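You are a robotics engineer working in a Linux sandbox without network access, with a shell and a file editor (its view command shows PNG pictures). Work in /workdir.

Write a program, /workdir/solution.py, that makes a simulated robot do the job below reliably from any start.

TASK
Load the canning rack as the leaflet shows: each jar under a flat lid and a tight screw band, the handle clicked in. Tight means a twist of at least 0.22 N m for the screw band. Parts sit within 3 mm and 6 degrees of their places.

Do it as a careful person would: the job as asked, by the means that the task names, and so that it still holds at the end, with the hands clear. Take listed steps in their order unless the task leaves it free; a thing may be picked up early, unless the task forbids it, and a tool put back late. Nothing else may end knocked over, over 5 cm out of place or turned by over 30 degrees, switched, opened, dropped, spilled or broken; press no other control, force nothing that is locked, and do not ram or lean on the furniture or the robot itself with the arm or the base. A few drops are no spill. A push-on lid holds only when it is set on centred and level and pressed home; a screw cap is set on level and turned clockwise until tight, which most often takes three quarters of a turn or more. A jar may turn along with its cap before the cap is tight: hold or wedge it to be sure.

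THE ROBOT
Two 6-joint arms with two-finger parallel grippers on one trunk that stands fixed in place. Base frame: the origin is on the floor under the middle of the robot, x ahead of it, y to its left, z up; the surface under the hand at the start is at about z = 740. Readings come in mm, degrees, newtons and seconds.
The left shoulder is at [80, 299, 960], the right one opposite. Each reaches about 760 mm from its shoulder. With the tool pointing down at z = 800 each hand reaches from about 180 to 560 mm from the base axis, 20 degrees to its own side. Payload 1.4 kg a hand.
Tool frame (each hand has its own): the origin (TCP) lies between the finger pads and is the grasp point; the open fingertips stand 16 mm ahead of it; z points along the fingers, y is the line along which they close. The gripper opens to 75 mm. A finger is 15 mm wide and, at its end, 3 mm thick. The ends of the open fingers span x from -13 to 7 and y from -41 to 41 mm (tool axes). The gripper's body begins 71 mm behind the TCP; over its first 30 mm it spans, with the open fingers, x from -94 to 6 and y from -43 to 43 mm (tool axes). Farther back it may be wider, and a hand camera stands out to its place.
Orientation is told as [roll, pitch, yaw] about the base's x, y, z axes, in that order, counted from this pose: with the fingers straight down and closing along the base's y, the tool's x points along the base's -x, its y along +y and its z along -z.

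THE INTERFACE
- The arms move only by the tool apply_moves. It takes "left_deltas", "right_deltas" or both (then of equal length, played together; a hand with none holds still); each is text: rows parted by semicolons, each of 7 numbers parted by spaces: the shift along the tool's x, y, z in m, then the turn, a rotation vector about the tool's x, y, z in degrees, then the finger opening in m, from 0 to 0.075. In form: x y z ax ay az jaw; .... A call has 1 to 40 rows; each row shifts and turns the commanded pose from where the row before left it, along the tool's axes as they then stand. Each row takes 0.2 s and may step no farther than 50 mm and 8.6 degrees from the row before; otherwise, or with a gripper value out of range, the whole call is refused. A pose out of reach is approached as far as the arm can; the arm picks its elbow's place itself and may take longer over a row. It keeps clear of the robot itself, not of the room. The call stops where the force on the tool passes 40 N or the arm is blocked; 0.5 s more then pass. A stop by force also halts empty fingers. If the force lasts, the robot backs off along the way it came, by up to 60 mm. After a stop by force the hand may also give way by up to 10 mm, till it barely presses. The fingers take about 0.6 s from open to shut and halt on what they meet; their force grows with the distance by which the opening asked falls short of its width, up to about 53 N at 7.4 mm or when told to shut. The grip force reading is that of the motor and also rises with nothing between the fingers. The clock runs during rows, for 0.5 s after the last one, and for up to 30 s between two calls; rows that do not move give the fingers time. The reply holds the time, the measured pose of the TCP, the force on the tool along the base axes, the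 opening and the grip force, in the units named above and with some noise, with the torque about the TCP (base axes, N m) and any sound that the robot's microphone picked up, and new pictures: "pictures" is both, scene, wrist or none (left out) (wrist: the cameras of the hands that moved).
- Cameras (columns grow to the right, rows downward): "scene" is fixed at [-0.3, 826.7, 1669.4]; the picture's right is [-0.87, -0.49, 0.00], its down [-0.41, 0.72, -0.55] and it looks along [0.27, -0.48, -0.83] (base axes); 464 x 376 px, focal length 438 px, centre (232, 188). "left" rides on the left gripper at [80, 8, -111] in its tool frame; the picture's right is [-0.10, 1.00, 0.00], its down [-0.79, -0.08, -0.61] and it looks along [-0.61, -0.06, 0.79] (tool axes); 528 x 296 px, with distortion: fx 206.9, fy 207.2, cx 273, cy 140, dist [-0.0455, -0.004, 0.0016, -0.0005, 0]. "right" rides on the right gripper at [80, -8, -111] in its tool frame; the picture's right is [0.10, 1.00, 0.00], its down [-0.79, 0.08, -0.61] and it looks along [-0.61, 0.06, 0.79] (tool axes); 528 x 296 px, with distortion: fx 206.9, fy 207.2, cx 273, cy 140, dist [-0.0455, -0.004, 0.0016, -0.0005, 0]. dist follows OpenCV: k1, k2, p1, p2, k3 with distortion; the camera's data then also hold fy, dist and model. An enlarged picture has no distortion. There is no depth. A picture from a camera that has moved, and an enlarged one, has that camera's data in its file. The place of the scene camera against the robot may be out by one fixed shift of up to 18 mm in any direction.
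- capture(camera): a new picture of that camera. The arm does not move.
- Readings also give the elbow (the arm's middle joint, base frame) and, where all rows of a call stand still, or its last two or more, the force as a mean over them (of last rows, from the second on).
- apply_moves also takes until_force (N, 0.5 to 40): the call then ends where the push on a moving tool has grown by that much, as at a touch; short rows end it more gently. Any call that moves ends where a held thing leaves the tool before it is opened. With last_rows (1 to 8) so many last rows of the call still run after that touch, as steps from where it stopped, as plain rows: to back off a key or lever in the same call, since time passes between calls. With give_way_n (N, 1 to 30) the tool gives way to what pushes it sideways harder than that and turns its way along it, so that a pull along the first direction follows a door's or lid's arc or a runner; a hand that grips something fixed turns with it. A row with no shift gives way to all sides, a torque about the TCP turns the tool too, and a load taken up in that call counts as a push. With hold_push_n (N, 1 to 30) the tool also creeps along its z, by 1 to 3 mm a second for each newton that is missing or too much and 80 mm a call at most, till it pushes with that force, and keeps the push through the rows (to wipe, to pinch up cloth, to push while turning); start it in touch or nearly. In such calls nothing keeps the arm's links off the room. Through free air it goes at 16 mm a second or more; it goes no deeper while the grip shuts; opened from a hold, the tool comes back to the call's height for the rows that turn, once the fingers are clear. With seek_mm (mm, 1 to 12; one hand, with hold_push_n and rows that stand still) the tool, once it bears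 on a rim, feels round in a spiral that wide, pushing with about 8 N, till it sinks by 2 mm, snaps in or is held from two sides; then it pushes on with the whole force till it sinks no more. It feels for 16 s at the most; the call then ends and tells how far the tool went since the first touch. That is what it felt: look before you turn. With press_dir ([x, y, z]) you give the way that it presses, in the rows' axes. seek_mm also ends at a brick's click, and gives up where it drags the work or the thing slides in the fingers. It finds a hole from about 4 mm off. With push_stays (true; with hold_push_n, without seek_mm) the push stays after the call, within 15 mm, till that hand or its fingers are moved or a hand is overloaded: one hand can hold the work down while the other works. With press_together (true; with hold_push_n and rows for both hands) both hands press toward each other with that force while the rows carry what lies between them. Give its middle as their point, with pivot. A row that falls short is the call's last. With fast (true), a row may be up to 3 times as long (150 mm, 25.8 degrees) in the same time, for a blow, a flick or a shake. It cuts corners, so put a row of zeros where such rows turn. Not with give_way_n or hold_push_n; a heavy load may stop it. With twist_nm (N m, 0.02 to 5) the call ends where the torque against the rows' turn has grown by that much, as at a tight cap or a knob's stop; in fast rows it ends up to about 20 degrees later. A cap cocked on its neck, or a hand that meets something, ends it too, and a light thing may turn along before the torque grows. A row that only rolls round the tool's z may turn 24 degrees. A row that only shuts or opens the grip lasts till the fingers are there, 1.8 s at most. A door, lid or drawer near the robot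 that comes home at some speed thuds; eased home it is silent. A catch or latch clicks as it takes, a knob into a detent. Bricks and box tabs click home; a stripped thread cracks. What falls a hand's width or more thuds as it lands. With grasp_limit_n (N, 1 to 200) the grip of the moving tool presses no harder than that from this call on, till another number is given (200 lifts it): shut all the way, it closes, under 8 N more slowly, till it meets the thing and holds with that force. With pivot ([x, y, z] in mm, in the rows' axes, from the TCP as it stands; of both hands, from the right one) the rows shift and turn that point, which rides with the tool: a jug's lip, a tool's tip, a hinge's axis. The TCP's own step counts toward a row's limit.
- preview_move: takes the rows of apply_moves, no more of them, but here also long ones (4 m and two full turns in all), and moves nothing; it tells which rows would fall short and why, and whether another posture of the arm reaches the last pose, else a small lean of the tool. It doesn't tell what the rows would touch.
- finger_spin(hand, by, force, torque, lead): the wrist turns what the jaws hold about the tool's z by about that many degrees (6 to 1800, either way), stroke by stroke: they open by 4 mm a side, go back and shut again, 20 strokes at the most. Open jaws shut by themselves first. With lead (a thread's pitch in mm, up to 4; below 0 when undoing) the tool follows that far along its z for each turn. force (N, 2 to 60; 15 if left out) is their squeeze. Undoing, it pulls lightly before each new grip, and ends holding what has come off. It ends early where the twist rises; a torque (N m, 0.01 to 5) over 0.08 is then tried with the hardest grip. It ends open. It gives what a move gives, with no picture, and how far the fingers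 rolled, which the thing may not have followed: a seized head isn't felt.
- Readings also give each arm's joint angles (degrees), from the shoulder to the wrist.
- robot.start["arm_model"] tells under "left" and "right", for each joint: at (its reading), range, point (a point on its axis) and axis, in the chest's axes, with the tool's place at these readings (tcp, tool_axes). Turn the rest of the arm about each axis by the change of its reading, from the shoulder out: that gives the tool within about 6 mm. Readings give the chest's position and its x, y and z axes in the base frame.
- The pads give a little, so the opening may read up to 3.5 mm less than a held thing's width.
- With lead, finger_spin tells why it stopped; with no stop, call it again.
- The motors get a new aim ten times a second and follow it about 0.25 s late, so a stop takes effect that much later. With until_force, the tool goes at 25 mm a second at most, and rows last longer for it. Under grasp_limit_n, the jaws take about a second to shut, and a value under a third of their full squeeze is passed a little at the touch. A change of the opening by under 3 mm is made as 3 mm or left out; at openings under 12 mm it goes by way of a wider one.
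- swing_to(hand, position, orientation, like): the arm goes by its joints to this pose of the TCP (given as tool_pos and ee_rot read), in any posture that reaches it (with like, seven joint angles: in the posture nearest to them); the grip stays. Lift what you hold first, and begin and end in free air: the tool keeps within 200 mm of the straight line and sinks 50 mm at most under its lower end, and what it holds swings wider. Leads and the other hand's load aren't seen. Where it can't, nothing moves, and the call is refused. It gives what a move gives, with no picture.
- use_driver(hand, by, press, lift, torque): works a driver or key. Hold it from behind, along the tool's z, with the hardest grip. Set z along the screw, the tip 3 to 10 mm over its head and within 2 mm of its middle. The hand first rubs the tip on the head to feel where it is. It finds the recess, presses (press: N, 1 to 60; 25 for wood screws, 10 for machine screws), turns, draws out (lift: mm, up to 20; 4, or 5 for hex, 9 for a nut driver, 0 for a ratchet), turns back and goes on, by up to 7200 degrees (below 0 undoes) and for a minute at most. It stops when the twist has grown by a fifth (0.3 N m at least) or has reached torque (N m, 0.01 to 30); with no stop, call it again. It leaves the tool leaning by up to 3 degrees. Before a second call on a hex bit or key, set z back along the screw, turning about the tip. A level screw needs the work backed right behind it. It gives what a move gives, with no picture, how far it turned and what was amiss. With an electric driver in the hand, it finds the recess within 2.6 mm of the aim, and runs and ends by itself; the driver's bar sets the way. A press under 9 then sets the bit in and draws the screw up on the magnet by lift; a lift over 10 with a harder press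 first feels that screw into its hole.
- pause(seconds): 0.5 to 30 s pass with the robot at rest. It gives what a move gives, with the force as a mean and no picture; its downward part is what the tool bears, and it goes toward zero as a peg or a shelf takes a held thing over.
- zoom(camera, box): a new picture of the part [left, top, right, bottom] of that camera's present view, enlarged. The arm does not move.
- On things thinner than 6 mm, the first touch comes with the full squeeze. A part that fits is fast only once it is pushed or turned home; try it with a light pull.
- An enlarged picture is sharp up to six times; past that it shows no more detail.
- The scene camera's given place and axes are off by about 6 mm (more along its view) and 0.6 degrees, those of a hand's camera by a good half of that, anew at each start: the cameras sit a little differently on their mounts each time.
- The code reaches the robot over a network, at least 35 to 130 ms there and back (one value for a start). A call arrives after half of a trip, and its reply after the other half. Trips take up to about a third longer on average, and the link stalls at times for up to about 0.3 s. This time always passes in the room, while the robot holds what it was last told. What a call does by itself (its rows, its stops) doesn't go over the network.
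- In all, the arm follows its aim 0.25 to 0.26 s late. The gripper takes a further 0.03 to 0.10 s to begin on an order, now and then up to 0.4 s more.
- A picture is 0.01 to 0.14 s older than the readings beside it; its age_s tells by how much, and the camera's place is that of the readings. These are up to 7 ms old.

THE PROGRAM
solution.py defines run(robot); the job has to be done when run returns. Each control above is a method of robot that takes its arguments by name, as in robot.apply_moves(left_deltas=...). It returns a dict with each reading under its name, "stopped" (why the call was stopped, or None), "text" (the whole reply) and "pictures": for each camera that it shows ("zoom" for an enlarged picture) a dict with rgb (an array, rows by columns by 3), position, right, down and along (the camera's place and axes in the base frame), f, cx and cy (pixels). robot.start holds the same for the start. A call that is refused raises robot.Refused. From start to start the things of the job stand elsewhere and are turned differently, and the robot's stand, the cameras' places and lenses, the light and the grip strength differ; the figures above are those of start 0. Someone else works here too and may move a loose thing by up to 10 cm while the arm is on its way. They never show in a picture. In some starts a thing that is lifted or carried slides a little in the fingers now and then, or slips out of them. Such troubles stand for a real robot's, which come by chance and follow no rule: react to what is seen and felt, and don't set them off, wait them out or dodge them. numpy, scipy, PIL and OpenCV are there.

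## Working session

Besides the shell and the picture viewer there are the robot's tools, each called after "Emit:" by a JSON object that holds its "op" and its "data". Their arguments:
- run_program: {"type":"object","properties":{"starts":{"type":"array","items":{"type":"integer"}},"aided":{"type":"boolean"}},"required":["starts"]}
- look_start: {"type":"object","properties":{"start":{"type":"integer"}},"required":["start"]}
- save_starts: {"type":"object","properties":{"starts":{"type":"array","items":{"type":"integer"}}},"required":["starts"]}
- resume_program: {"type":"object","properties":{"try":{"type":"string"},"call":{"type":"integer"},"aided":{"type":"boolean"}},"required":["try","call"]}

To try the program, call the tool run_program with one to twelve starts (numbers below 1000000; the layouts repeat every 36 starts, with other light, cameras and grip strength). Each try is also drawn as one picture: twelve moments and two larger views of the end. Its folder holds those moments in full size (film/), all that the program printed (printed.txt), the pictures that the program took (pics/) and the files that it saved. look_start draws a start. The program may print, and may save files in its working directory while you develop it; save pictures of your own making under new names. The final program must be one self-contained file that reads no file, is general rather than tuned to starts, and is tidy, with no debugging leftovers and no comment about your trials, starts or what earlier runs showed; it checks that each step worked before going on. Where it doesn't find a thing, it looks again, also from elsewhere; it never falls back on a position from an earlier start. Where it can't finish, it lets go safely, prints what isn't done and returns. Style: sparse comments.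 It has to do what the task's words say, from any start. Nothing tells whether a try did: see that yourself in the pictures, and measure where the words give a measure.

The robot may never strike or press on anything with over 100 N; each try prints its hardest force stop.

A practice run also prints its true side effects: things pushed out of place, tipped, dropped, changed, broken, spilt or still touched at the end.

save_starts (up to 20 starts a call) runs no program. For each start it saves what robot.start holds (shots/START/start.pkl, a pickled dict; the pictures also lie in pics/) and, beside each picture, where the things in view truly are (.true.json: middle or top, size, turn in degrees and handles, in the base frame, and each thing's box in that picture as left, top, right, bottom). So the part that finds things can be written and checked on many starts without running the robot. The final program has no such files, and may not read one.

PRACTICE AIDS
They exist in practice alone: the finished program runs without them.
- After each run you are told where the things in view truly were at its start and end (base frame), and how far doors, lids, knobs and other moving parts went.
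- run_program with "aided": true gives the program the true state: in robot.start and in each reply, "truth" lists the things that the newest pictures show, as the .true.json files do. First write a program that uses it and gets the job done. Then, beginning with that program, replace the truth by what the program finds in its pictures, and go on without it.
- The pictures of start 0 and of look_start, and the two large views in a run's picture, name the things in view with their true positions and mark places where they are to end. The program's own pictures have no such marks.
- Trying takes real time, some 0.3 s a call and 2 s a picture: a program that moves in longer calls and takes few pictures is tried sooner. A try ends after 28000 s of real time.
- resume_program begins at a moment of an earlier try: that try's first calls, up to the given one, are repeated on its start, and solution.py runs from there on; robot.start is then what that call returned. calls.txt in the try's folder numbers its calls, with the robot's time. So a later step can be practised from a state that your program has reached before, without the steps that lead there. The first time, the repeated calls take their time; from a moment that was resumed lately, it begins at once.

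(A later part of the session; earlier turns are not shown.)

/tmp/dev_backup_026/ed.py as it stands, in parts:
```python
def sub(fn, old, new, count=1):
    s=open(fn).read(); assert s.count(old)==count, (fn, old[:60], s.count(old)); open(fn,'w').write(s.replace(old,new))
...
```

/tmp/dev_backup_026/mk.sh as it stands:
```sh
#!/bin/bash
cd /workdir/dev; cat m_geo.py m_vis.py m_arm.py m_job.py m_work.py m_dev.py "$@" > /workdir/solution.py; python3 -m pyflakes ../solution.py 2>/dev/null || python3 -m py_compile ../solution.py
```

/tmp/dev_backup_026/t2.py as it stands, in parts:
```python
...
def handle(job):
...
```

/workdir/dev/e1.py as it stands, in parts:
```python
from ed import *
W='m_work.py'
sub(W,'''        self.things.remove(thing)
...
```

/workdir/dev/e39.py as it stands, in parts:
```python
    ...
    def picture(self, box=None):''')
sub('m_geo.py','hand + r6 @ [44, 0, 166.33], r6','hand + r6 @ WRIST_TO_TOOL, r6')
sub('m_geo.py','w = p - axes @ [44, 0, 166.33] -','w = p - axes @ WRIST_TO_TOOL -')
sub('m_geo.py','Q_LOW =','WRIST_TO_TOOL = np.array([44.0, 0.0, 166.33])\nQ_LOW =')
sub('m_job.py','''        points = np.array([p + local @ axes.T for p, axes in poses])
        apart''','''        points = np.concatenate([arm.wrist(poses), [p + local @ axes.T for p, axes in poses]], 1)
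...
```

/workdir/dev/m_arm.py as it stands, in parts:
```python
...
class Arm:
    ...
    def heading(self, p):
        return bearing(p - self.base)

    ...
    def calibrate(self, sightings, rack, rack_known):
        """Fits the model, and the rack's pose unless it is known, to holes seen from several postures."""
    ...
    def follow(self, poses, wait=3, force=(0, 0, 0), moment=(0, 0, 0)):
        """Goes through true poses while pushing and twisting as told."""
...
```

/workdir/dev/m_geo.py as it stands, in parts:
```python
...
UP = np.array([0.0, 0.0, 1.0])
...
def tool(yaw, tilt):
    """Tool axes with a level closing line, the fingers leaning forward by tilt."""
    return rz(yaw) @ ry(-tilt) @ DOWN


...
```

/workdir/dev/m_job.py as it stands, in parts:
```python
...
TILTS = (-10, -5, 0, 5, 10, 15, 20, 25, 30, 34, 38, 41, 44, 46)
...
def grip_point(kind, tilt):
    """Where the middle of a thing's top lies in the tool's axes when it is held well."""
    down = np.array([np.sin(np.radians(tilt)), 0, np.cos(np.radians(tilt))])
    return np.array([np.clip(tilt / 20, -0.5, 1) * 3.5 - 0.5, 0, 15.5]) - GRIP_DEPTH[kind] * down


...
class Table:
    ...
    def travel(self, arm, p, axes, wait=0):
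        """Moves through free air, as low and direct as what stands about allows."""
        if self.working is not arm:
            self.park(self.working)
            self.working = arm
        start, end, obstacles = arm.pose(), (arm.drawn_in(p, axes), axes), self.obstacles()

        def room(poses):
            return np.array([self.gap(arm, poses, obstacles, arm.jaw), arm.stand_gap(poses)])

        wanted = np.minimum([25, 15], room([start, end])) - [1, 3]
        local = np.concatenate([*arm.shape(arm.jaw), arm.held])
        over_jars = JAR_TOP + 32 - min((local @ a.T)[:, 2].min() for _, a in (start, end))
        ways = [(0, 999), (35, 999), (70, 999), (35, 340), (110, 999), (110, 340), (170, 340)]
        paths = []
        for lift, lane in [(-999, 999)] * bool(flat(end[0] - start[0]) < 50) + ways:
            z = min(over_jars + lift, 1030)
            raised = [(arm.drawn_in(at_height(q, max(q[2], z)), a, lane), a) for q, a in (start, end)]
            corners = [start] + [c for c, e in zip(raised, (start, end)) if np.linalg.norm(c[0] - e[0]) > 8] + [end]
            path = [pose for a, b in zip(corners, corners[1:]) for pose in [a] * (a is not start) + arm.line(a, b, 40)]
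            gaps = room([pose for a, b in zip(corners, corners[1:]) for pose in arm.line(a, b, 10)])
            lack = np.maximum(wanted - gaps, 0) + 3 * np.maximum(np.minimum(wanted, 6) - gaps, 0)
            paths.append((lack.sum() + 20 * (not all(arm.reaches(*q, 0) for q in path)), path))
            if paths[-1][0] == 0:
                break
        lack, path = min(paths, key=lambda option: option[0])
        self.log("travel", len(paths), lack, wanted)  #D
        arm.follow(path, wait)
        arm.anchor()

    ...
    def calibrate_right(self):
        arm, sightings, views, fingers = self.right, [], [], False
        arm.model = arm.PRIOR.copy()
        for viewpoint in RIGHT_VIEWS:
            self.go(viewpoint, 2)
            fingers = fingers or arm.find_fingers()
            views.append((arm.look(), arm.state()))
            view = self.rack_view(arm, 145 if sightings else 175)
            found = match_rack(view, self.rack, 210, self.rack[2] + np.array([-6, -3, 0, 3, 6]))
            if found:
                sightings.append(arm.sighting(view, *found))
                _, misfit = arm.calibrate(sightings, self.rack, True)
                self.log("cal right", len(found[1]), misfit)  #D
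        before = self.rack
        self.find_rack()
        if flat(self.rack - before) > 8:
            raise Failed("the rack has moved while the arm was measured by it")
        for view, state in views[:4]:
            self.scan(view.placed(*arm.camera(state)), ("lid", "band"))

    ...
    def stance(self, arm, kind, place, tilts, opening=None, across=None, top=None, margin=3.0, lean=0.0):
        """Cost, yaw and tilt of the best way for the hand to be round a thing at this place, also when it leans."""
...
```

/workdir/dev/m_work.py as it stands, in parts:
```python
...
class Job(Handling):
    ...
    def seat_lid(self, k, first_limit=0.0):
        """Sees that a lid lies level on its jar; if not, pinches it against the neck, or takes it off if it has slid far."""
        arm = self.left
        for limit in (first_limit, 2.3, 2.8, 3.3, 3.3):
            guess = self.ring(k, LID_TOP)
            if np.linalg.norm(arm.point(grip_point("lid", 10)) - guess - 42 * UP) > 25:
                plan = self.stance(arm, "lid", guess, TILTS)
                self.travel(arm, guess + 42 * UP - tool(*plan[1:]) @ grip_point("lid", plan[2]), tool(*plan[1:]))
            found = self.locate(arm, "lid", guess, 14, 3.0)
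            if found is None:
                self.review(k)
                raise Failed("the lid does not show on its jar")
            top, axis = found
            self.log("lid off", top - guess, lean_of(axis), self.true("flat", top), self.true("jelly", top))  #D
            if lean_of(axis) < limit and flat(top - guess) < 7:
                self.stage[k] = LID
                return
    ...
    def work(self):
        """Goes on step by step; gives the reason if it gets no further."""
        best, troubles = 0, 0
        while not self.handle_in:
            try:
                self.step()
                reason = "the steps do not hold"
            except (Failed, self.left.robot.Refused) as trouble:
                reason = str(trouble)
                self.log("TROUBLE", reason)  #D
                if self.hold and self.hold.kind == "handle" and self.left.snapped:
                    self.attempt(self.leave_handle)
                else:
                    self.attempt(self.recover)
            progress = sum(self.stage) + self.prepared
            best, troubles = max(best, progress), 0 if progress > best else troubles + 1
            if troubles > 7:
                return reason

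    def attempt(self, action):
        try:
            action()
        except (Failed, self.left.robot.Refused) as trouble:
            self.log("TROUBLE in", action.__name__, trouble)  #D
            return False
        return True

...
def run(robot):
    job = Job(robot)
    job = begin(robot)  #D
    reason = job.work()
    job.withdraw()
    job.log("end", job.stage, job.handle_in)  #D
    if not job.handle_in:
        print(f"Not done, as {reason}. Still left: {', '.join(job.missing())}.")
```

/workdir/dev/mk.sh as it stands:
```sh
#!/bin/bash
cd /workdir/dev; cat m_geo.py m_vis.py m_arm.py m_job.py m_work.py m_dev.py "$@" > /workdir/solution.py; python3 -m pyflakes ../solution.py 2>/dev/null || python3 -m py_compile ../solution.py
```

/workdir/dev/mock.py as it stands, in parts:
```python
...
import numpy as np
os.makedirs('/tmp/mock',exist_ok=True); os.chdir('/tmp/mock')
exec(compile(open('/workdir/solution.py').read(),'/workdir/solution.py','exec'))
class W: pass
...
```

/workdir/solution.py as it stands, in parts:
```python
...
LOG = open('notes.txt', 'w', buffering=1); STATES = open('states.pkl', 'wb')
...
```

```bash
cd /workdir/dev; cat m_vis.py
```

```text
# ---------------------------------------------------------------- cameras

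def tones(rgb):
    """Brightness, redness and yellowness, in which edges count alike in shade and in glare."""
    r, g, b = np.moveaxis(np.log(np.asarray(rgb, np.float32) + 12), -1, 0)
    return np.stack([(r + g + b) / 3, 1.4 * (r - g), 1.4 * (g - b)], -1)


class View:
    """A picture with its lens and its place in the room."""

    def __init__(self, picture, p, axes):
        self.rgb, self.blurred = picture["rgb"], {}
        self.p, self.axes = p, axes
        self.focal = np.array([picture["f"], picture.get("fy", picture["f"])])
        self.dist = np.array(picture.get("dist", np.zeros(5)), float)
        self.centre = np.array([picture["cx"], picture["cy"]]) - (0.95 if self.dist.any() else 0.5)
        self.open = np.zeros(self.rgb.shape[:2], np.uint8)
        self.open[2:-2, 2:-2] = 1

    def placed(self, p, axes):
        other = copy.copy(self)
        other.p, other.axes = p, axes
        return other

    def project(self, points):
        c = (np.asarray(points, float) - self.p) @ self.axes
        depth = np.maximum(c[..., 2], 1e-3)
        x, y = np.clip(c[..., 0] / depth, -1.9, 1.9), np.clip(c[..., 1] / depth, -1.1, 1.1)
        k1, k2, p1, p2, k3 = self.dist
        r2 = x * x + y * y
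        gain = 1 + r2 * (k1 + r2 * (k2 + r2 * k3))
        return np.stack([x * gain + 2 * p1 * x * y + p2 * (r2 + 2 * x * x),
                         y * gain + p1 * (r2 + 2 * y * y) + 2 * p2 * x * y], -1) * self.focal + self.centre

    def scale(self, point):
        return self.focal[0] / np.linalg.norm(point - self.p)

    def onto(self, point, z):
        """Where the line of sight through a point meets a level."""
        return self.p + (point - self.p) * (z - self.p[2]) / (point[2] - self.p[2])

    def without(self, *solids):
        """The same view, blind where these convex clouds of points stand."""
        other = copy.copy(self)
        other.open = self.open.copy()
        for points in solids:
            cv2.fillConvexPoly(other.open, cv2.convexHull(np.rint(self.project(points)).astype(np.int32)), 0)
        return other

    def free(self, pixels):
        h, w = self.open.shape
        at = np.rint(pixels).astype(int)
        return self.open[at[..., 1].clip(0, h - 1), at[..., 0].clip(0, w - 1)] > 0

    def sample(self, pixels, blur=0.0):
        if blur not in self.blurred:
            image = self.rgb.astype(np.float32)
            self.blurred[blur] = cv2.GaussianBlur(image, (0, 0), blur) if blur else image
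        uv = np.asarray(pixels, np.float32)
        return cv2.remap(self.blurred[blur], uv[..., 0], uv[..., 1], cv2.INTER_LINEAR, borderMode=cv2.BORDER_REPLICATE)

    def footprint(self, z):
        """Middle and half width of what the picture shows well on a level."""
        grid = at_height(self.p, z) + lattice(20, 420, 420, 0)
        grid = grid[self.free(self.project(grid)) & (flat(grid - self.p) < 1.5 * (self.p[2] - z))]
        low, high = (grid.min(0), grid.max(0)) if len(grid) else (at_height(self.p, z),) * 2
        return (low + high) / 2, int((high - low).max() / 2 + 20)

    def from_above(self, centre, half, step=1.0, axes=np.eye(3)):
        """The picture as seen square on to a plane through centre, and where it is valid."""
        g = np.arange(-half, half + step / 2, step)
        grid = centre + g[:, None, None] * axes[:, 0] + g[None, :, None] * axes[:, 1]
        pixels = self.project(grid)
        blur = round(0.3 * step * self.scale(centre), 1)
        return self.sample(pixels, blur if blur > 0.4 else 0.0), self.free(pixels), grid


def peaks(score, size, least):
    i, j = np.nonzero((score == ndimage.maximum_filter(score, size)) & (score > least))
    order = np.argsort(-score[i, j])
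    return i[order], j[order]


# ---------------------------------------------------------------- outlines

def normals_of(view, points, tangents):
    pixels = view.project(points)
    along = view.project(points + 0.01 * tangents) - pixels
    return pixels, along[..., ::-1] * [1, -1] / (np.linalg.norm(along, axis=-1, keepdims=True) + 1e-12)


def find_edges(view, pixels, normals, reach, weights):
    """Offsets along the normals to the best edges nearby, and how clear they are."""
    offsets = np.arange(-reach - 1, reach + 1.1, 0.5)
    grid = pixels[:, None] + offsets[None, :, None] * normals[:, None]
    along = normals[:, ::-1] * [-1, 1]
    colour = sum(view.sample(grid + s * along[:, None], 0.7) for s in (-2, -1, 0, 1, 2)) / 5
    t = tones(colour) * weights
    steps = np.linalg.norm(t[:, 4:] - t[:, :-4], axis=-1) * view.free(grid[:, 2:-2])
    offsets, rows = offsets[2:-2], np.arange(len(pixels))
    k = np.clip((steps * np.exp(-0.5 * (offsets / reach) ** 2)).argmax(1), 2, len(offsets) - 3)
    # the edge lies where the colour itself is half way, not its logarithm
    window = colour[rows[:, None], k[:, None] + np.arange(-2, 7)]
    change = window[:, -1] - window[:, 0]
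    share = ((window - window[:, :1]) * change[:, None]).sum(-1) / ((change ** 2).sum(-1)[:, None] + 1e-6)
    shift = np.clip(0.5 * (4.5 - share.clip(0, 1).sum(1)), -1, 1)
    return offsets[k] + shift, np.clip(steps[rows, k] / 0.2 - 0.25, 0, 1)


def fit_edges(view, edges, centre, axes, spread, weights):
    """Place and axes of a thing whose edges lie within 3 mm of the guess, and the share of them that is seen."""
    prior, scale, x = np.array(spread, float), view.scale(centre), np.zeros(5)

    def turned(v):
        return axes @ rot([v[3], v[4], 0])

    for reach in (3.0 * scale, 2.0 * scale, 1.2 * scale, 3, 2.5):
        def outline(v):
            return centre + v[:3] + edges[0] @ turned(v).T

        pixels, normals = normals_of(view, outline(x), edges[1] @ turned(x).T)
        slopes = np.array([((view.project(outline(x + 0.1 * e)) - pixels) * normals).sum(1) / 0.1 for e in np.eye(5)]).T
        found, clear = find_edges(view, pixels, normals, max(reach, 2.5), weights)
        step, noise = np.zeros(5), 0.6 + 0.3 * scale
        for width in np.geomspace(max(reach, 2), max(reach / 4, 0.6), 6):
            weight = clear / (1 + ((found - slopes @ step) / width) ** 2) ** 2 / noise ** 2
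            step = np.linalg.solve(slopes.T * weight @ slopes + np.diag(prior ** -2),
                                   slopes.T @ (weight * found) - x / prior ** 2)
        x = x + step
    hits = (np.abs(found - slopes @ step) < 0.7 + 0.1 * scale) & (clear > 0.2)
    return centre + x[:3], turned(x), hits.sum() / max(view.free(pixels).sum(), 0.7 * len(hits))


def along_line(corners, count):
    t = (np.arange(count)[:, None] + 0.5) / count
    points = np.concatenate([a + t * (b - a) for a, b in zip(corners, corners[1:])])
    return points, np.repeat(np.diff(corners, axis=0), count, 0)


def silhouette(view, profile, centre, axes):
    """Evenly spread points and tangents round a convex turned shape, in its own axes."""
    cloud = np.concatenate([circle(r, z, 10) for r, z in profile])
    pixels = view.project(centre + cloud @ axes.T).astype(np.float32)
    hull = cv2.convexHull(pixels, returnPoints=False).ravel()
    hull = np.r_[hull, hull[0]]
    run = np.r_[0, np.cumsum(np.linalg.norm(np.diff(pixels[hull], axis=0), axis=1))]
    points = np.array([np.interp(np.arange(72) / 72 * run[-1], run, c) for c in cloud[hull].T]).T
    return points, np.roll(points, -1, 0) - np.roll(points, 1, 0)


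def contrast(view, edges, centres, axes, weights, most, gap=0.6):
    """For each of many places: how much more of a tone lies inside the outline than outside."""
    pixels, normals = normals_of(view, centres[:, None] + edges[0] @ axes.T, edges[1] @ axes.T)
    gap = 1 + gap * view.scale(centres.mean(0))
    step = (tones(view.sample(pixels - gap * normals, 1.0)) - tones(view.sample(pixels + gap * normals, 1.0))) @ weights
    seen = view.free(pixels)
    return (step.clip(-most / 2, most) * seen).sum(1) / np.maximum(seen.sum(1), 0.8 * seen.shape[1]) / most


def lattice(step, *halves):
    return np.array(list(itertools.product(*(np.arange(-h, h + 0.01, step) for h in halves))))


# ---------------------------------------------------------------- jars, lids, bands and the handle

# Circles about the middle of a thing's top: radius, height, and how far a point may face the camera to show
OUTLINE = {
    "jar": [(20.55, -7.4, -1, 0.2), (20.65, 0.0, 0.6, 1)],
    "lid": [(24.2, -0.1, -1, 0.15), (24.2, -2.1, 0.15, 1)],
    "band": [(19.85, 0.0, -1, 1), (26.8, -0.3, -1, 0.1)],
}
RINGS = {"jar": (-6.0, [20.5]), "lid": (-1.0, [24.5]), "band": (0.0, [20.0, 27.0])}
TONE_WEIGHTS = {"jar": (0.5, 1.0, 0.3), "lid": (0.6, 1.0, 1.0), "band": (1.0, 1.0, 1.0)}
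KNOB = [(10.7, 0.0), (12.5, -0.7), (13.2, -2.5), (13.2, -32.0), (12.5, -33.8), (10.7, -34.5)]
KNOB_TOP = 911.0
JELLY_TONE = (0.0, 0.6, -0.8)
JELLY = [(19.4, 30.0), (24.0, 19.0), (24.0, -27.0), (21.0, -31.0)]


def ring_kernel(radius):
    i, j = np.mgrid[-31:32, -31:32].astype(np.float32)
    weight = np.exp(-0.5 * ((np.hypot(i, j) - radius) / 0.8) ** 2)
    angle = 2 * np.arctan2(j, i)
    return np.array([weight * np.cos(angle), weight * np.sin(angle), weight]) / weight.sum()


def ring_map(view, kind, centre, half, axes=np.eye(3)):
    """For each place round centre: how well the edges there run in this kind's circles."""
    height, radii = RINGS[kind]
    top, valid, grid = view.from_above(centre + height * axes[:, 2], half + 30, 1.0, axes)
    t = cv2.GaussianBlur(tones(top) * np.float32(TONE_WEIGHTS[kind]), (0, 0), 0.8)
    gi, gj = (cv2.Sobel(t, -1, *d) / 8 for d in ((0, 1), (1, 0)))
    power = (gi * gi + gj * gj).sum(-1) + 0.025 ** 2
    valid = ndimage.binary_erosion(valid, iterations=2).astype(np.float32)
    fields = [valid * (gi * gi - gj * gj).sum(-1) / power, valid * 2 * (gi * gj).sum(-1) / power, valid]
    kernel = sum(ring_kernel(r) for r in radii) / len(radii)
    a, b, seen = (cv2.filter2D(f, -1, k.astype(np.float32))[30:-30, 30:-30] for f, k in zip(fields, kernel))
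    return (a + b) / np.maximum(seen, 0.7), grid[30:-30, 30:-30] - height * axes[:, 2]


def fit_round(view, kind, centre, depth, lean, axes=np.eye(3)):
    ring = circle(1.0, 0, 3)
    facing = ring @ polar(1, bearing((view.p - centre) @ axes))
    parts = [(ring[(facing >= low) & (facing <= high)], r, z) for r, z, low, high in OUTLINE[kind]]
    edges = np.concatenate([u * r + z * UP for u, r, z in parts]), np.concatenate([np.cross(UP, u) for u, _, _ in parts])
    return fit_edges(view, edges, centre, axes, [20, 20, depth, lean, lean], TONE_WEIGHTS[kind])


def ring_tones(view, centre, axes, *radii, rank=50):
    pixels = view.project(centre + np.concatenate([circle(r, 0, 12) for r in radii]) @ axes.T)
    seen = view.free(pixels)
    return np.percentile(tones(view.sample(pixels[None], 0.7))[0][seen if seen.any() else ~seen], rank, 0)


def measure(view, kind, guess, within=12, depth=6.0, axes=np.eye(3)):
    """The best fit of a jar's, lid's or band's top near the guess: middle, axes and the share of edges seen."""
    best = guess, axes, 0.0
    leans = [np.zeros(3)] + [polar(16, a) for a in range(0, 360, 60)] * (kind != "jar")
    for lean, drop in itertools.product(leans, [0] + [5, -5, 10] * (within > 5)):
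        plane = rot(lean) @ axes
        score, grid = ring_map(view, kind, guess - drop * UP, within, plane)
        for start in grid[peaks(score, 5, max(0.7 * score.max(), 0.2))][:2]:
            fit = fit_round(view, kind, start, depth, 0.01 if kind == "jar" else 8.0, plane)
            best = max(best, fit, key=lambda f: f[2])
        if best[2] > 0.8:
            break
    return best


def coloured_like(view, kind, centre, axes):
    centre = centre + RINGS[kind][0] * axes[:, 2]
    inner, rim, outer = (ring_tones(view, centre, axes, *radii) for radii in ((5, 10, 15), (22.5, 24), (33, 37)))
    if kind == "jar":
        glaring = inner[0] > outer[0] - 0.2 and inner[1] > 0.08
        red = ring_tones(view, centre, axes, 10, 16, rank=85)[1] > 0.8
        return inner[1] > 0.9 or ((glaring or red) and inner[2] < 0.25 + 0.2 * inner[1])
    if kind == "lid":
        glaring = inner[0] > 5.2 and rim[2] > 0.28 and inner[1] < 0.45
        return glaring or (min(inner[2], rim[2]) > 0.66 and inner[1] < 0.62 * inner[2])
    if centre[2] > PLATE + 55:
        return abs(rim[1]) < 0.28 and rim[2] < min(0.45, inner[2] - 0.15) and inner[1] < 0.9
    return abs(rim[1]) < 0.28 and rim[2] < 0.38 and inner[2] < 0.75 and inner[0] < 5.3


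def identify(view, kind, guess, within, depth, axis=UP):
    """Top and axis of a jar, lid or band near the guess, or None."""
    centre, axes, share = measure(view, kind, guess, within, depth, levelling(axis).T)
    needed = np.interp(flat(centre - guess), (6, 16), (0.5, 0.68)) if coloured_like(view, kind, centre, axes) else 0.85
    LOG.write(f"   identify {kind} {fmt(centre)} {fmt(centre - guess)} share {share:.2f}/{needed} lean {fmt(rotvec(axes))}\n")  #D
    # turned edge on, a circle fits any straight edge
    facing = lean_of(axes[:, 2]) < 10 or (view.p - centre) @ axes[:, 2] > 0.2 * np.linalg.norm(view.p - centre)
    return (centre, axes[:, 2]) if facing and share > needed and np.linalg.norm(centre - guess) < within + 12 else None


def find_round(view, kind, z, allowed):
    """Merit and place of all that looks like this kind on a level."""
    score, grid = ring_map(view, kind, *view.footprint(z))
    found = []
    for i, j in list(zip(*peaks(score, 25, 0.3)))[:30]:
        if allowed(grid[i, j]) and coloured_like(view, kind, grid[i, j], np.eye(3)):
            centre, axes, share = measure(view, kind, grid[i, j], 3)
            if share > 0.6 and share * score[i, j] > 0.27 and coloured_like(view, kind, centre, axes):
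                found.append((share * score[i, j], view.onto(centre, z)))
    return found


def blobs(view, z, weights, radius, least):
    """Places on a level where a tone stands out from what lies round it."""
    top, valid, grid = view.from_above(*view.footprint(z), 2.0)
    field, valid = tones(top) @ np.float32(weights), valid.astype(np.float32)
    near, far = (cv2.GaussianBlur(field * valid, (0, 0), s) / (cv2.GaussianBlur(valid, (0, 0), s) + 1e-3)
                 for s in (radius / 4, radius))
    return grid[peaks((near - far) * valid, radius, least)][:5]


def measure_knob(view, guess, within=12, depth=4.0):
    edges = silhouette(view, KNOB, guess, np.eye(3))
    centres = guess + lattice(2.0, within, within, 0)
    merit = contrast(view, edges, centres, np.eye(3), [-1, 0, 0], 0.5)
    centre = centres[merit.argmax()]
    edges = silhouette(view, KNOB, centre, np.eye(3))
    centre, _, share = fit_edges(view, edges, centre, np.eye(3), [20, 20, depth, 0.01, 0.01], (1, 0.5, 0.5))
    inside = ring_tones(view, centre - 16 * UP, np.eye(3), 3, 7)
    return share * merit.max() * (np.abs(inside[1:]).max() < 0.25), centre


def find_knob(view, allowed):
    fits = [measure_knob(view, at_height(spot, KNOB_TOP), 16) for spot in blobs(view, KNOB_TOP - 16, (-1, 0, 0), 14, 0.2)
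            if allowed(spot)]
    return [(merit, view.onto(top, KNOB_TOP)) for merit, top in fits if merit > 0.4]


def measure_rod(view, top, tip):
    """The middle of the rod's end, at the height of the given one, and the share of its edges that is seen."""
    fits, around = [(tip, 0.0)], circle(1.0, 0, 10)
    for end in tip + lattice(4, 16, 16, 0):
        axes = levelling((top - end) / np.linalg.norm(top - end)).T
        points, tangents = silhouette(view, [(4.0, 0.0), (4.0, 110.0)], end, axes)
        rim = around[around @ polar(1, bearing((view.p - end) @ axes)) > 0.2]
        points, tangents = np.r_[points, 4 * rim], np.r_[tangents, np.cross(UP, rim)]
        shown = (points[:, 2] < 95) & view.free(view.project(end + points @ axes.T))
        if shown.sum() >= 12:
            fits.append(fit_edges(view, (points[shown], tangents[shown]), end, axes, [4, 4, 0.01, 1, 1], (1, 0.5, 0.5))[::2])
    return max(fits, key=lambda fit: fit[1] - flat(fit[0] - tip) / 100)


def measure_socket(view, guess, within=10):
    around = circle(1.0, 0, 10)
    edges = 4.5 * around, np.cross(around, UP)
    centres = guess + lattice(0.5, within, within, 0)
    merit = contrast(view, edges, centres, np.eye(3), [-1, 0, 0], 0.4)
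    centre, _, share = fit_edges(view, edges, centres[merit.argmax()], np.eye(3), [1, 1, 0.01, 0.01, 0.01], (1, 0, 0))
    return centre if merit.max() > 0.8 and share > 0.45 else None


def lying_axes(heading):
    return rz(heading) @ ry(90)


def measure_lying(view, guess, within=12):
    """Merit, middle and the mouth's heading of a jar on its side."""
    fits = []
    for heading in range(0, 360, 12):
        axes = lying_axes(heading)
        edges, centres = silhouette(view, JELLY, guess, axes), guess + lattice(3.0, within, within, 0)
        merit = contrast(view, edges, centres, axes, JELLY_TONE, 0.25, 2.5)
        fits.append((merit.max(), centres[merit.argmax()], heading))
    first = max(fits, key=lambda f: f[0])
    other = max((f for f in fits if abs(wrap(f[2] - first[2])) > 140), key=lambda f: f[0])
    fits = []
    for _, centre, rough in (first, other):
        for heading in rough + np.arange(-9, 10, 3.0):
            axes = lying_axes(heading)
            edges, centres = silhouette(view, JELLY, centre, axes), centre + lattice(1.0, 3, 3, 0)
            merit = contrast(view, edges, centres, axes, JELLY_TONE, 0.25, 1.2)
            fits.append((merit.max(), centres[merit.argmax()], heading))
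    return max(fits, key=lambda f: f[0])


def find_lying(view, allowed):
    fits = [measure_lying(view, spot) for spot in blobs(view, BOARD + 23, JELLY_TONE, 28, 0.1) if allowed(spot)]
    return [fit for fit in fits if fit[0] > 0.4]


# ---------------------------------------------------------------- the rack

RING_RADIUS = 85.0
HOLES = np.array([polar(r, 30 + 60 * k) for r in (40, 106) for k in range(6)]
                 + [polar(RING_RADIUS, 60 * k) + polar(12, 60 * k + 120 * j) for k in range(6) for j in range(3)])


def rack_holes(rack):
    return HOLES @ rz(rack[2]).T + at_height(rack, PLATE)


def dark_spots(view, centre, half):
    top, valid, grid = view.from_above(at_height(centre, PLATE), half)
    smooth = cv2.GaussianBlur(np.log(top.mean(-1) + 25), (0, 0), 2.8)
    xx, yy, xy = (cv2.Sobel(smooth, -1, i, j) / 4 for i, j in ((2, 0), (0, 2), (1, 1)))
    e = ((xx + yy) / 2 - np.hypot((xx - yy) / 2, xy)) * 2.8 ** 2
    i, j = peaks(e, 7, 0.1)
    keep = ndimage.binary_erosion(valid, iterations=5)[i, j]
    i, j = i[keep], j[keep]
    di = (e[i - 1, j] - e[i + 1, j]) / (2 * (e[i - 1, j] - 2 * e[i, j] + e[i + 1, j]) - 1e-9)
    dj = (e[i, j - 1] - e[i, j + 1]) / (2 * (e[i, j - 1] - 2 * e[i, j] + e[i, j + 1]) - 1e-9)
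    return grid[i, j] + np.c_[di, dj, 0 * di]


def vote_for_rack(spots, yaws, scales):
    best = (0.0, None, None)
    for yaw in yaws:
        for scale in scales:
            pattern = scale * HOLES @ rz(yaw).T
            votes = (spots[:, None, :2] - pattern[None, :, :2]).reshape(-1, 2)
            low = votes.min(0)
            cells = np.rint((votes - low) / 2).astype(int)
            tally = np.zeros(cells.max(0) + 1, np.float32)
            np.add.at(tally, tuple(cells.T), 1)
            tally = cv2.GaussianBlur(tally, (7, 7), 1.3, borderType=cv2.BORDER_CONSTANT)
            peak = np.unravel_index(tally.argmax(), tally.shape)
            if tally[peak] > best[0]:
                centre = low + 2 * np.array(peak)
                best = (tally[peak], np.r_[centre, yaw], pattern + at_height(centre, PLATE))
    return best[1:]


def match_rack(view, centre, half, yaws):
    """Rough rack pose, hole numbers and hole pixels in a view whose own pose may be degrees off."""
    spots = dark_spots(view, centre, half)
    if len(spots) < 8:
        return None
    rack, expected = vote_for_rack(spots, yaws, (0.9, 0.95, 1.0, 1.05, 1.1))
    holes, fitted, x = rack_holes(rack), view, np.zeros(6)
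    for tolerance in (6, 5, 3, 2):
        gaps = np.linalg.norm(spots[:, None] - expected[None], axis=-1)
        ids = np.nonzero(gaps.min(0) < tolerance)[0]
        if len(ids) < 8:
            return None
        pixels = fitted.project(spots[gaps.argmin(0)[ids]])

        def misfit(v):
            seen = view.placed(view.p + v[:3], rot(v[3:]) @ view.axes).project(holes[ids])
            return np.r_[(seen - pixels).ravel() / 0.3, v / [25, 25, 25, 5, 5, 5]]

        x = least_squares(misfit, x, loss="soft_l1").x
        fitted = view.placed(view.p + x[:3], rot(x[3:]) @ view.axes)
        spots, expected = dark_spots(fitted, rack, 130), holes
        if len(spots) < 8:
            return None
    return (rack, ids, pixels) if len(ids) >= 13 else None


def track_rack(view, rack, within, turn):
    """The rack's pose near the given one, the plate's height, and how many holes tell so."""
    spots = dark_spots(view, rack, 125 + within)
    best = (0.0, None, None)
    for yaw in np.arange(-turn, turn + 0.1, 1.5):
        offsets = spots[:, None] - rack_holes(rack + [0, 0, yaw])[None]
        near = np.argwhere(flat(offsets) < within)
        shifts = offsets[tuple(near.T)]
        agree = np.exp(-(flat(shifts[:, None] - shifts[None]) / 2.5) ** 2)
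        if len(near) and agree.sum(1).max() > best[0]:
            k = agree.sum(1).argmax()
            best = agree[k].sum(), near[agree[k] > 0.25], np.r_[shifts[k, :2], yaw, 0]
    if best[0] < 2:
        return rack, PLATE, 0
    pixels, scale = view.project(spots[best[1][:, 0]]), view.scale(at_height(rack, PLATE))

    def misfit(x):
        seen = view.project(rack_holes(rack + x[:3])[best[1][:, 1]] + x[3] * UP)
        return np.r_[(seen - pixels).ravel() / scale / 0.4, x[2] / turn, x[3] / 3]

    fit = least_squares(misfit, best[2], loss="cauchy")
    return rack + fit.x[:3], PLATE + fit.x[3], int((flat(fit.fun[:-2].reshape(-1, 2)) < 3).sum())
```

```bash
cd /workdir/dev; mkdir -p old/s040; cp m_*.py old/s040/; cat > e2.py <<'EOF'
from ed import *
W,J,G='m_work.py','m_job.py','m_geo.py'
sub(J,'''        lack, path = min(paths, key=lambda option: option[0])
        self.log("travel", len(paths), lack, wanted)  #D
        arm.follow(path, wait)
''','''        self.log("travel", len(paths), min(option[0] for option in paths), wanted)  #D
        arm.follow(min(paths, key=lambda option: option[0])[1], wait)
''')
sub(J,'''                _, misfit = arm.calibrate(sightings, self.rack, True)
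                self.log("cal right", len(found[1]), misfit)  #D
''','''                arm.calibrate(sightings, self.rack, True)
''')
sub(W,'''            except (Failed, self.left.robot.Refused) as trouble:
                reason = str(trouble)
                self.log("TROUBLE", reason)  #D
''','''            except Exception as trouble:
                reason = str(trouble)
                self.log("TROUBLE", reason, "" if isinstance(trouble, Failed) else traceback.format_exc())  #D
                print(f"Setback: {reason}.")
''')
sub(W,'''        except (Failed, self.left.robot.Refused) as trouble:
            self.log("TROUBLE in", action.__name__, trouble)  #D
            return False
        return True
''','''        except Exception as trouble:
            self.log("TROUBLE in", action.__name__, trouble)  #D
            print(f"Setback: {trouble}.")
''')
sub(W,'''    def attempt(self, action):
''','''    @staticmethod
    def attempt(action):
''')
sub(W,'''            self.log("TROUBLE in", action.__name__, trouble)  #D
''','''            LOG.write(f"TROUBLE in {action.__name__} {trouble}\\n")  #D
''')
sub(W,'''    if not job.handle_in:
        print(f"Not done''','''    if job.handle_in:
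        print("Done: six jars stand in the rack under lids and tight bands, and the handle has clicked in.")
    else:
        print(f"Not done''')
sub(W,'''                plan = self.stance(arm, "lid", guess, TILTS)
                self.travel(arm, guess + 42 * UP - tool(*plan[1:]) @ grip_point("lid", plan[2]), tool(*plan[1:]))
''','''                _, yaw, tilt = self.stance(arm, "lid", guess, TILTS) or (0, arm.heading(guess), 10)
                self.travel(arm, guess + 42 * UP - tool(yaw, tilt) @ grip_point("lid", tilt), tool(yaw, tilt))
''')
EOF
python3 e2.py; grep -n "attempt(" m_work.py
cat > final.py <<'EOF'
import ast,re,sys
HEAD='''"""Loads the canning rack: six jars, their lids, their screw bands, then the handle.

Each arm is first measured against the holes in the rack's plate. The left hand does the work;
the right one fetches what lies beyond its reach. Units are mm, degrees, N and N m, in the base frame.
"""
'''
parts=[open('/workdir/dev/'+f).read().strip('\n') for f in 'm_geo.py m_vis.py m_arm.py m_job.py m_work.py'.split()]
src=HEAD+'\n\n\n'.join(parts)+'\n'
src=''.join(l for l in src.splitlines(True) if not l.rstrip().endswith('#D'))
assert 'self.log' not in src and 'LOG' not in src and '#D' not in src
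open(sys.argv[1] if len(sys.argv)>1 else '/workdir/solution.py','w').write(src)
tree=ast.parse(src)
for f in ast.walk(tree):
    if isinstance(f,ast.FunctionDef):
        st={n.id for n in ast.walk(f) if isinstance(n,ast.Name) and isinstance(n.ctx,ast.Store)}|{a.arg for a in f.args.args}
        ld={n.id for n in ast.walk(f) if isinstance(n,ast.Name) and isinstance(n.ctx,ast.Load)}
        if st-ld-{'_','self'}: print('unused in',f.name,st-ld-{'_','self'})
names=[n.name for n in ast.walk(tree) if isinstance(n,(ast.FunctionDef,ast.ClassDef))]
names+=[t.id for n in tree.body if isinstance(n,ast.Assign) for x in n.targets for t in ast.walk(x) if isinstance(t,ast.Name)]
names+=[n.attr for n in ast.walk(tree) if isinstance(n,ast.Attribute) and isinstance(n.ctx,ast.Store)]
names+=[a.asname or a.name for n in tree.body if isinstance(n,(ast.Import,ast.ImportFrom)) for a in n.names]
for n in set(names):
    if len(re.findall(r'\b'+n+r'\b',src))<2 and n not in('run',): print('unused',n)
print(len(src.splitlines()),'lines; longest',max(map(len,src.splitlines())))
EOF
python3 final.py /tmp/final.py; grep -n "#" /tmp/final.py | cut -c1-150; awk 'length>130' /tmp/final.py | wc -l
```

```text
826:                    self.attempt(self.leave_handle)
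828:                    self.attempt(self.recover)
835:    def attempt(action):
846:            self.attempt(lambda: self.put_down(arm, self.resting_places()))
848:            self.attempt(lambda: self.release(arm))
849:        self.attempt(lambda: self.park(arm))
2011 lines; longest 139
26:# ---------------------------------------------------------------- geometry
143:# ---------------------------------------------------------------- cameras
227:# ---------------------------------------------------------------- outlines
245:    # the edge lies where the colour itself is half way, not its logarithm
307:# ---------------------------------------------------------------- jars, lids, bands and the handle
309:# Circles about the middle of a thing's top: radius, height, and how far a point may face the camera to show
392:    # turned edge on, a circle fits any straight edge
487:# ---------------------------------------------------------------- the rack
579:# ---------------------------------------------------------------- the arms
586:# Outer points of a finger, y counted from its pad; and of the gripper's body and wrist
598:    # degrees by which a joint trails its command: unloaded, and per N m as it sinks and as it lifts
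602:    # joint offsets, flex, play, shift of the tool, turn of the camera, shift and lean of the whole
651:        # the mount is known against the fingertips, so the camera's own turn goes about them
912:# ---------------------------------------------------------------- knowing the table
921:# What a ring holds; a lid is ASKEW till it has been seen to lie level
927:# Hand, distance and bearing from the arm's base, height, tilt, turn of the hand
1166:                # a nearly straight elbow makes the hand's height hard to set
1189:# ---------------------------------------------------------------- taking and putting down
1315:        # an outline tells little of its distance, least of all when seen edge on
1383:            # lids and bands are set on best by a hand that is not steeply tilted
1418:        # up the edge that it leans on, or else slantwise to the boards' edges
1511:            # it has slid down and hangs by its neck
1517:            # shut fingertips may be inside a band or a jar
1530:# ---------------------------------------------------------------- the job
1714:            # the jar has been tipped back
1818:                # a wedged thread can resist before it is run down, so the descent has to bear the twist out
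1918:                    # the rod has gone over the socket's edge
5
```

```bash
cd /workdir/dev; ./mk.sh; cp ../solution.py /tmp/devsol.py; sed -i "s#open('/workdir/solution.py').read(),'/workdir/solution.py'#open(os.environ.get('SOL','/workdir/solution.py')).read(),'/workdir/solution.py'#; s#os.makedirs('/tmp/mock',exist_ok=True); os.chdir('/tmp/mock')#D=os.environ.get('MD','/tmp/mock'); os.makedirs(D,exist_ok=True); os.chdir(D)#" mock.py; (SOL=/tmp/devsol.py MD=/tmp/mockA timeout 200 python3 mock.py 24 25 27 32 0 4 > /tmp/a.txt 2>&1 &  SOL=/tmp/devsol.py MD=/tmp/mockB timeout 200 python3 mock.py 6 7 8 9 10 11 > /tmp/b.txt 2>&1; wait); cut -c1-110 /tmp/a.txt /tmp/b.txt
```

```text
Done: six jars stand in the rack under lids and tight bands, and the handle has clicked in.
24 clock 906 calls 463 cpu 10 in rack [6, 6, 6, 1] elbow [  7.   2. 136.  31.  90.  -0. 405.   1.] 42.0
Done: six jars stand in the rack under lids and tight bands, and the handle has clicked in.
25 clock 933 calls 480 cpu 11 in rack [6, 6, 6, 1] elbow [  8. -10. 141.   2.  90.  -0.  26.   1.] 42.0
Setback: the handle does not go into its socket.
Setback: the handle does not go into its socket.
Setback: the handle does not go into its socket.
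Setback: the handle does not go into its socket.
Setback: the handle does not go into its socket.
Setback: the handle does not go into its socket.
Setback: the handle does not go into its socket.
Setback: the handle does not go into its socket.
Not done, as the handle does not go into its socket. Still left: the handle to click in.
27 clock 1042 calls 562 cpu 11 in rack [6, 6, 6, 0] elbow [ 14.  -7. 153. -21. 129.  25. 551.   1.] 42.0
Done: six jars stand in the rack under lids and tight bands, and the handle has clicked in.
32 clock 966 calls 491 cpu 11 in rack [6, 6, 6, 1] elbow [ 38.  24. 141. -27.  90.  -0. 418.  -1.] 42.0
Done: six jars stand in the rack under lids and tight bands, and the handle has clicked in.
0 clock 907 calls 459 cpu 11 in rack [6, 6, 6, 1] elbow [-12.  13. 139.  -8.  90.  -0.  54.   1.] 43.0
Done: six jars stand in the rack under lids and tight bands, and the handle has clicked in.
4 clock 1012 calls 516 cpu 16 in rack [6, 6, 6, 1] elbow [ 38.  24. 138. -21.  90.  -0. 444.  -1.] 42.0
Done: six jars stand in the rack under lids and tight bands, and the handle has clicked in.
6 clock 993 calls 507 cpu 11 in rack [6, 6, 6, 1] elbow [-21.  10. 134.  25.  90.   0.  72.   1.] 42.0
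Done: six jars stand in the rack under lids and tight bands, and the handle has clicked in.
7 clock 1040 calls 550 cpu 11 in rack [6, 6, 6, 1] elbow [ 13.  -9. 141.   7.  83.  62. 459.  -1.] 41.0
Setback: the handle does not go into its socket.
Setback: the handle does not go into its socket.
Setback: the handle does not go into its socket.
Setback: the handle does not go into its socket.
Setback: the handle does not go into its socket.
Setback: the handle does not go into its socket.
Setback: the handle does not go into its socket.
Setback: the handle does not go into its socket.
Not done, as the handle does not go into its socket. Still left: the handle to click in.
8 clock 1098 calls 594 cpu 11 in rack [6, 6, 6, 0] elbow [  3.  -0. 151. -35.  91.  -1. 583.   1.] 42.0
Done: six jars stand in the rack under lids and tight bands, and the handle has clicked in.
9 clock 932 calls 480 cpu 11 in rack [6, 6, 6, 1] elbow [ -6.  20. 127.   2.  90.  -0.  59.   1.] 42.0
Done: six jars stand in the rack under lids and tight bands, and the handle has clicked in.
10 clock 991 calls 505 cpu 16 in rack [6, 6, 6, 1] elbow [-24.   7. 138.  24.  90.  -0.  98.   1.] 42.0
Done: six jars stand in the rack under lids and tight bands, and the handle has clicked in.
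11 clock 886 calls 448 cpu 11 in rack [6, 6, 6, 1] elbow [-11.  13. 133.  24.  90.  -0.  78.   1.] 43.0
```

```bash
cd /workdir/dev; SOL=/tmp/devsol.py MD=/tmp/mockA python3 mock.py 8 >/dev/null; grep -v travel /tmp/mockA/notes.txt | sed -n '/(5 5 5 5 5 5)/,$p' | cut -c1-120 | head -24; sed -n 60,100p mock.py | cut -c1-220
```

```text
669 915s == 5 (5 5 5 5 5 5)
672 917s locate handle [569.0 473.5 911.0] 1.00
672 917s pick left handle [569.0 473.5 911.0] (20.00 18.82 30)
674 920s at [0.2 -0.1 3.3] 66.21
675 921s width 26.00
679 926s track 15 [0.00 0.00 0.00] 747.00
680 926s socket [0.00 0.00 0.00]
683 928s rod 30.29 [0.00 0.00 0.00] 1.00 False
692 939s land [0.00 0.00 0.00] [-0.7 0.3 -2.9] -21.27
693 941s down [-22.4 -0.6 -25.8] False
693 941s TROUBLE the handle does not go into its socket 
695 943s == 5 (5 5 5 5 5 5)
698 945s track 15 [0.00 0.00 0.00] 747.00
699 945s socket [0.00 0.00 0.00]
702 947s rod 35.28 [0.00 0.00 0.00] 1.00 False
711 959s land [0.00 0.00 0.00] [-1.8 0.3 -3.1] -23.75
712 960s down [-26.6 -0.6 -26.4] False
712 960s TROUBLE the handle does not go into its socket 
714 962s == 5 (5 5 5 5 5 5)
717 964s track 15 [0.00 0.00 0.00] 747.00
718 964s socket [0.00 0.00 0.00]
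721 966s rod 40.28 [0.00 0.00 0.00] 1.00 False
730 978s land [0.00 0.00 0.00] [-2.7 0.3 -3.5] -26.63
731 979s down [-30.5 -0.4 -27.0] False
                t=max(near,key=lambda t:t['top'][2]) if near else None
                a.width=np.mean(GRIP_WIDTH[t['kind']]) if t else 0; s.held=t and (t,(t['top']-p)@x,t['axis']@x,h)
            elif v[6]>0:
                if s.held and s.held[3]==h:
                    t=s.held[0]; s.held=None; inrack=flat(t['top'][:2]-W.rack[:2])<110
                    if t['kind']!='handle':
                        if t['axis'][2]>.8: t['axis']=UP; t['top'][2]={'jar':JAR_TOP,'lid':LID_TOP,'band':t['top'][2] if 'thread' in t else BAND_TOP+5}[t['kind']] if inrack else {'jar':824,'lid':772,'band':764}[t['kind']
                        else: t['top'][2]=778
                    if inrack and t['kind']=='band':
                        t.setdefault('thread',0); t['top'][:2]=min((u['top'] for u in W.things if u['kind']=='jar'),key=lambda q:flat(q-t['top']))[:2]
                a.width=v[6]*1000
        return s.reply()
    def capture(s,camera): s.clock+=.1; return dict(pictures={camera:s.start['pictures'][camera]})
    def zoom(s,camera,box): s.clock+=.1; return dict(pictures={'zoom':s.start['pictures'][camera]})
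def near(kind,g,within,lying=False):
    c=[t for t in W.things if t['kind']==kind and (t['axis'][2]<.5)==lying and np.linalg.norm((t['top']-37*t['axis']*lying-g)*[1,1,.5])<within+6]
    return c[0] if c else None
def measure(view,kind,g,within=12,depth=6,axes=None):
    t=near(kind,g,within); return (t['top'].copy(),levelling(t['axis']).T,1.) if t else (g,np.eye(3),0.)
def coloured_like(*a): return True
def measure_knob(view,g,within=12,depth=4):
    t=near('handle',g,within); return (1.,t['top'].copy()) if t else (0.,g)
def measure_lying(view,g,within=12):
    t=near('jar',g,within,True); return (1.,t['top']-37*t['axis'],bearing(t['axis'])) if t else (0.,g,0)
def vis(view,kind,allowed,lying=False): return [t for t in W.things if t['kind']==kind and (t['axis'][2]<.5)==lying and allowed(t['top']) and view.free(view.project(t['top'])) and flat(t['top']-view.p)<350]
def find_round(view,kind,z,allowed): return [(.8,t['top'].copy()) for t in vis(view,kind,allowed)]
def find_knob(view,allowed): return find_round(view,'handle',0,allowed)
def find_lying(view,allowed): return [(.8,t['top']-37*t['axis'],bearing(t['axis'])) for t in vis(view,'jar',allowed,True)]
def track_rack(view,rack,within,turn): return W.rack,PLATE,15
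def measure_socket(view,g): return at_height(W.rack,SOCKET_TOP)
def measure_rod(view,top,tip): return tip,1.
def cal(self): self.rack=W.rack.copy()
def calr(self): self.search(RIGHT_VIEWS[:4],('lid','band'),lambda:False)
Table.calibrate_left,Table.calibrate_right=cal,calr
for n in map(int,sys.argv[1:]):
    layout(n); W.qs=[]; r=Robot(n); t=time.time()
    if 'LOG' in globals(): LOG.write(f'######## {n}\n')
    run(r)
    print(n,'clock %.0f calls %d cpu %.0f'%(r.clock,r.calls,time.time()-t),'in rack',[int(sum(t['kind']==k and flat(t['top'][:2]-W.rack[:2])<95 for t in W.things)) for k in ('jar','lid','band','handle')],'elbow',np.array
```

```bash
cd /workdir/dev; python3 final.py; python3 -c "
import importlib.util as u; s=u.spec_from_file_location('s','/workdir/solution.py'); m=u.module_from_spec(s); s.loader.exec_module(m); print(m.run)"; cp ../solution.py old/final_A.py; tail -75 ../solution.py
```

```text
2011 lines; longest 139
<function run at 0x7f96cd2853a0>
            top = self.ring(k, JAR_TOP)
            self.aim_at(arm, top, yaw, 0, 200, JAR_TOP + (110 if self.hold else 50))
            view = arm.look(top + circle(48, 8), self.ring(k, PLATE) + circle(30))
            for stage, kind, z in ((BAND, "band", BAND_TOP + 3), (LID, "lid", LID_TOP), (JAR, "jar", JAR_TOP)):
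                found = identify(view, kind, self.ring(k, z), 10, 4.0)
                if found and coloured_like(view, kind, found[0], levelling(found[1]).T):
                    seen.append(stage)
            spots = dark_spots(view, top, 30)
            if len(spots) and (flat(spots[:, None] - rack_holes(self.rack)[12 + 3 * k:][:3]).min(0) < 3.5).all():
                seen.append(EMPTY)
            if seen and max(seen) >= known:
                break
        if seen and max(seen) != known:
            self.stage[k] = ASKEW if max(seen) == LID else max(seen)

    def step(self):
        """Does the next thing that the leaflet asks for; far rings come before near ones."""
        if not self.prepared:
            return self.prepare()
        k = min(range(6), key=lambda k: (PHASE[self.stage[k]], -self.stage[k], -self.left.distance(self.ring(k, 0))))
        if self.stage[k] == TIGHT:
            return self.load_handle()
        if self.hold and self.stage[k] in (ASKEW, BAND):
            self.put_down(self.working, self.resting_places())
        (self.load_jar, self.load_lid, self.seat_lid, self.load_band, self.screw)[self.stage[k]](k)

    def work(self):
        """Goes on step by step; gives the reason if it gets no further."""
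        best, troubles = 0, 0
        while not self.handle_in:
            try:
                self.step()
                reason = "the steps do not hold"
            except Exception as trouble:
                reason = str(trouble)
                print(f"Setback: {reason}.")
                if self.hold and self.hold.kind == "handle" and self.left.snapped:
                    self.attempt(self.leave_handle)
                else:
                    self.attempt(self.recover)
            progress = sum(self.stage) + self.prepared
            best, troubles = max(best, progress), 0 if progress > best else troubles + 1
            if troubles > 7:
                return reason

    @staticmethod
    def attempt(action):
        try:
            action()
        except Exception as trouble:
            print(f"Setback: {trouble}.")

    def withdraw(self):
        """Puts down what is still held and takes the hand clear."""
        arm = self.working
        if self.hold:
            self.attempt(lambda: self.put_down(arm, self.resting_places()))
        if arm.jaw < 75:
            self.attempt(lambda: self.release(arm))
        self.attempt(lambda: self.park(arm))

    def missing(self):
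        counts = [(sum(s < stage for s in self.stage), what) for stage, what in
                  ((JAR, "jars to load"), (LID, "lids to set on"), (TIGHT, "bands to screw tight"))]
        return [f"{n} {what}" for n, what in counts if n] + ["the handle to click in"] * (not self.handle_in)


def run(robot):
    job = Job(robot)
    reason = job.work()
    job.withdraw()
    if job.handle_in:
        print("Done: six jars stand in the rack under lids and tight bands, and the handle has clicked in.")
    else:
        print(f"Not done, as {reason}. Still left: {', '.join(job.missing())}.")
```

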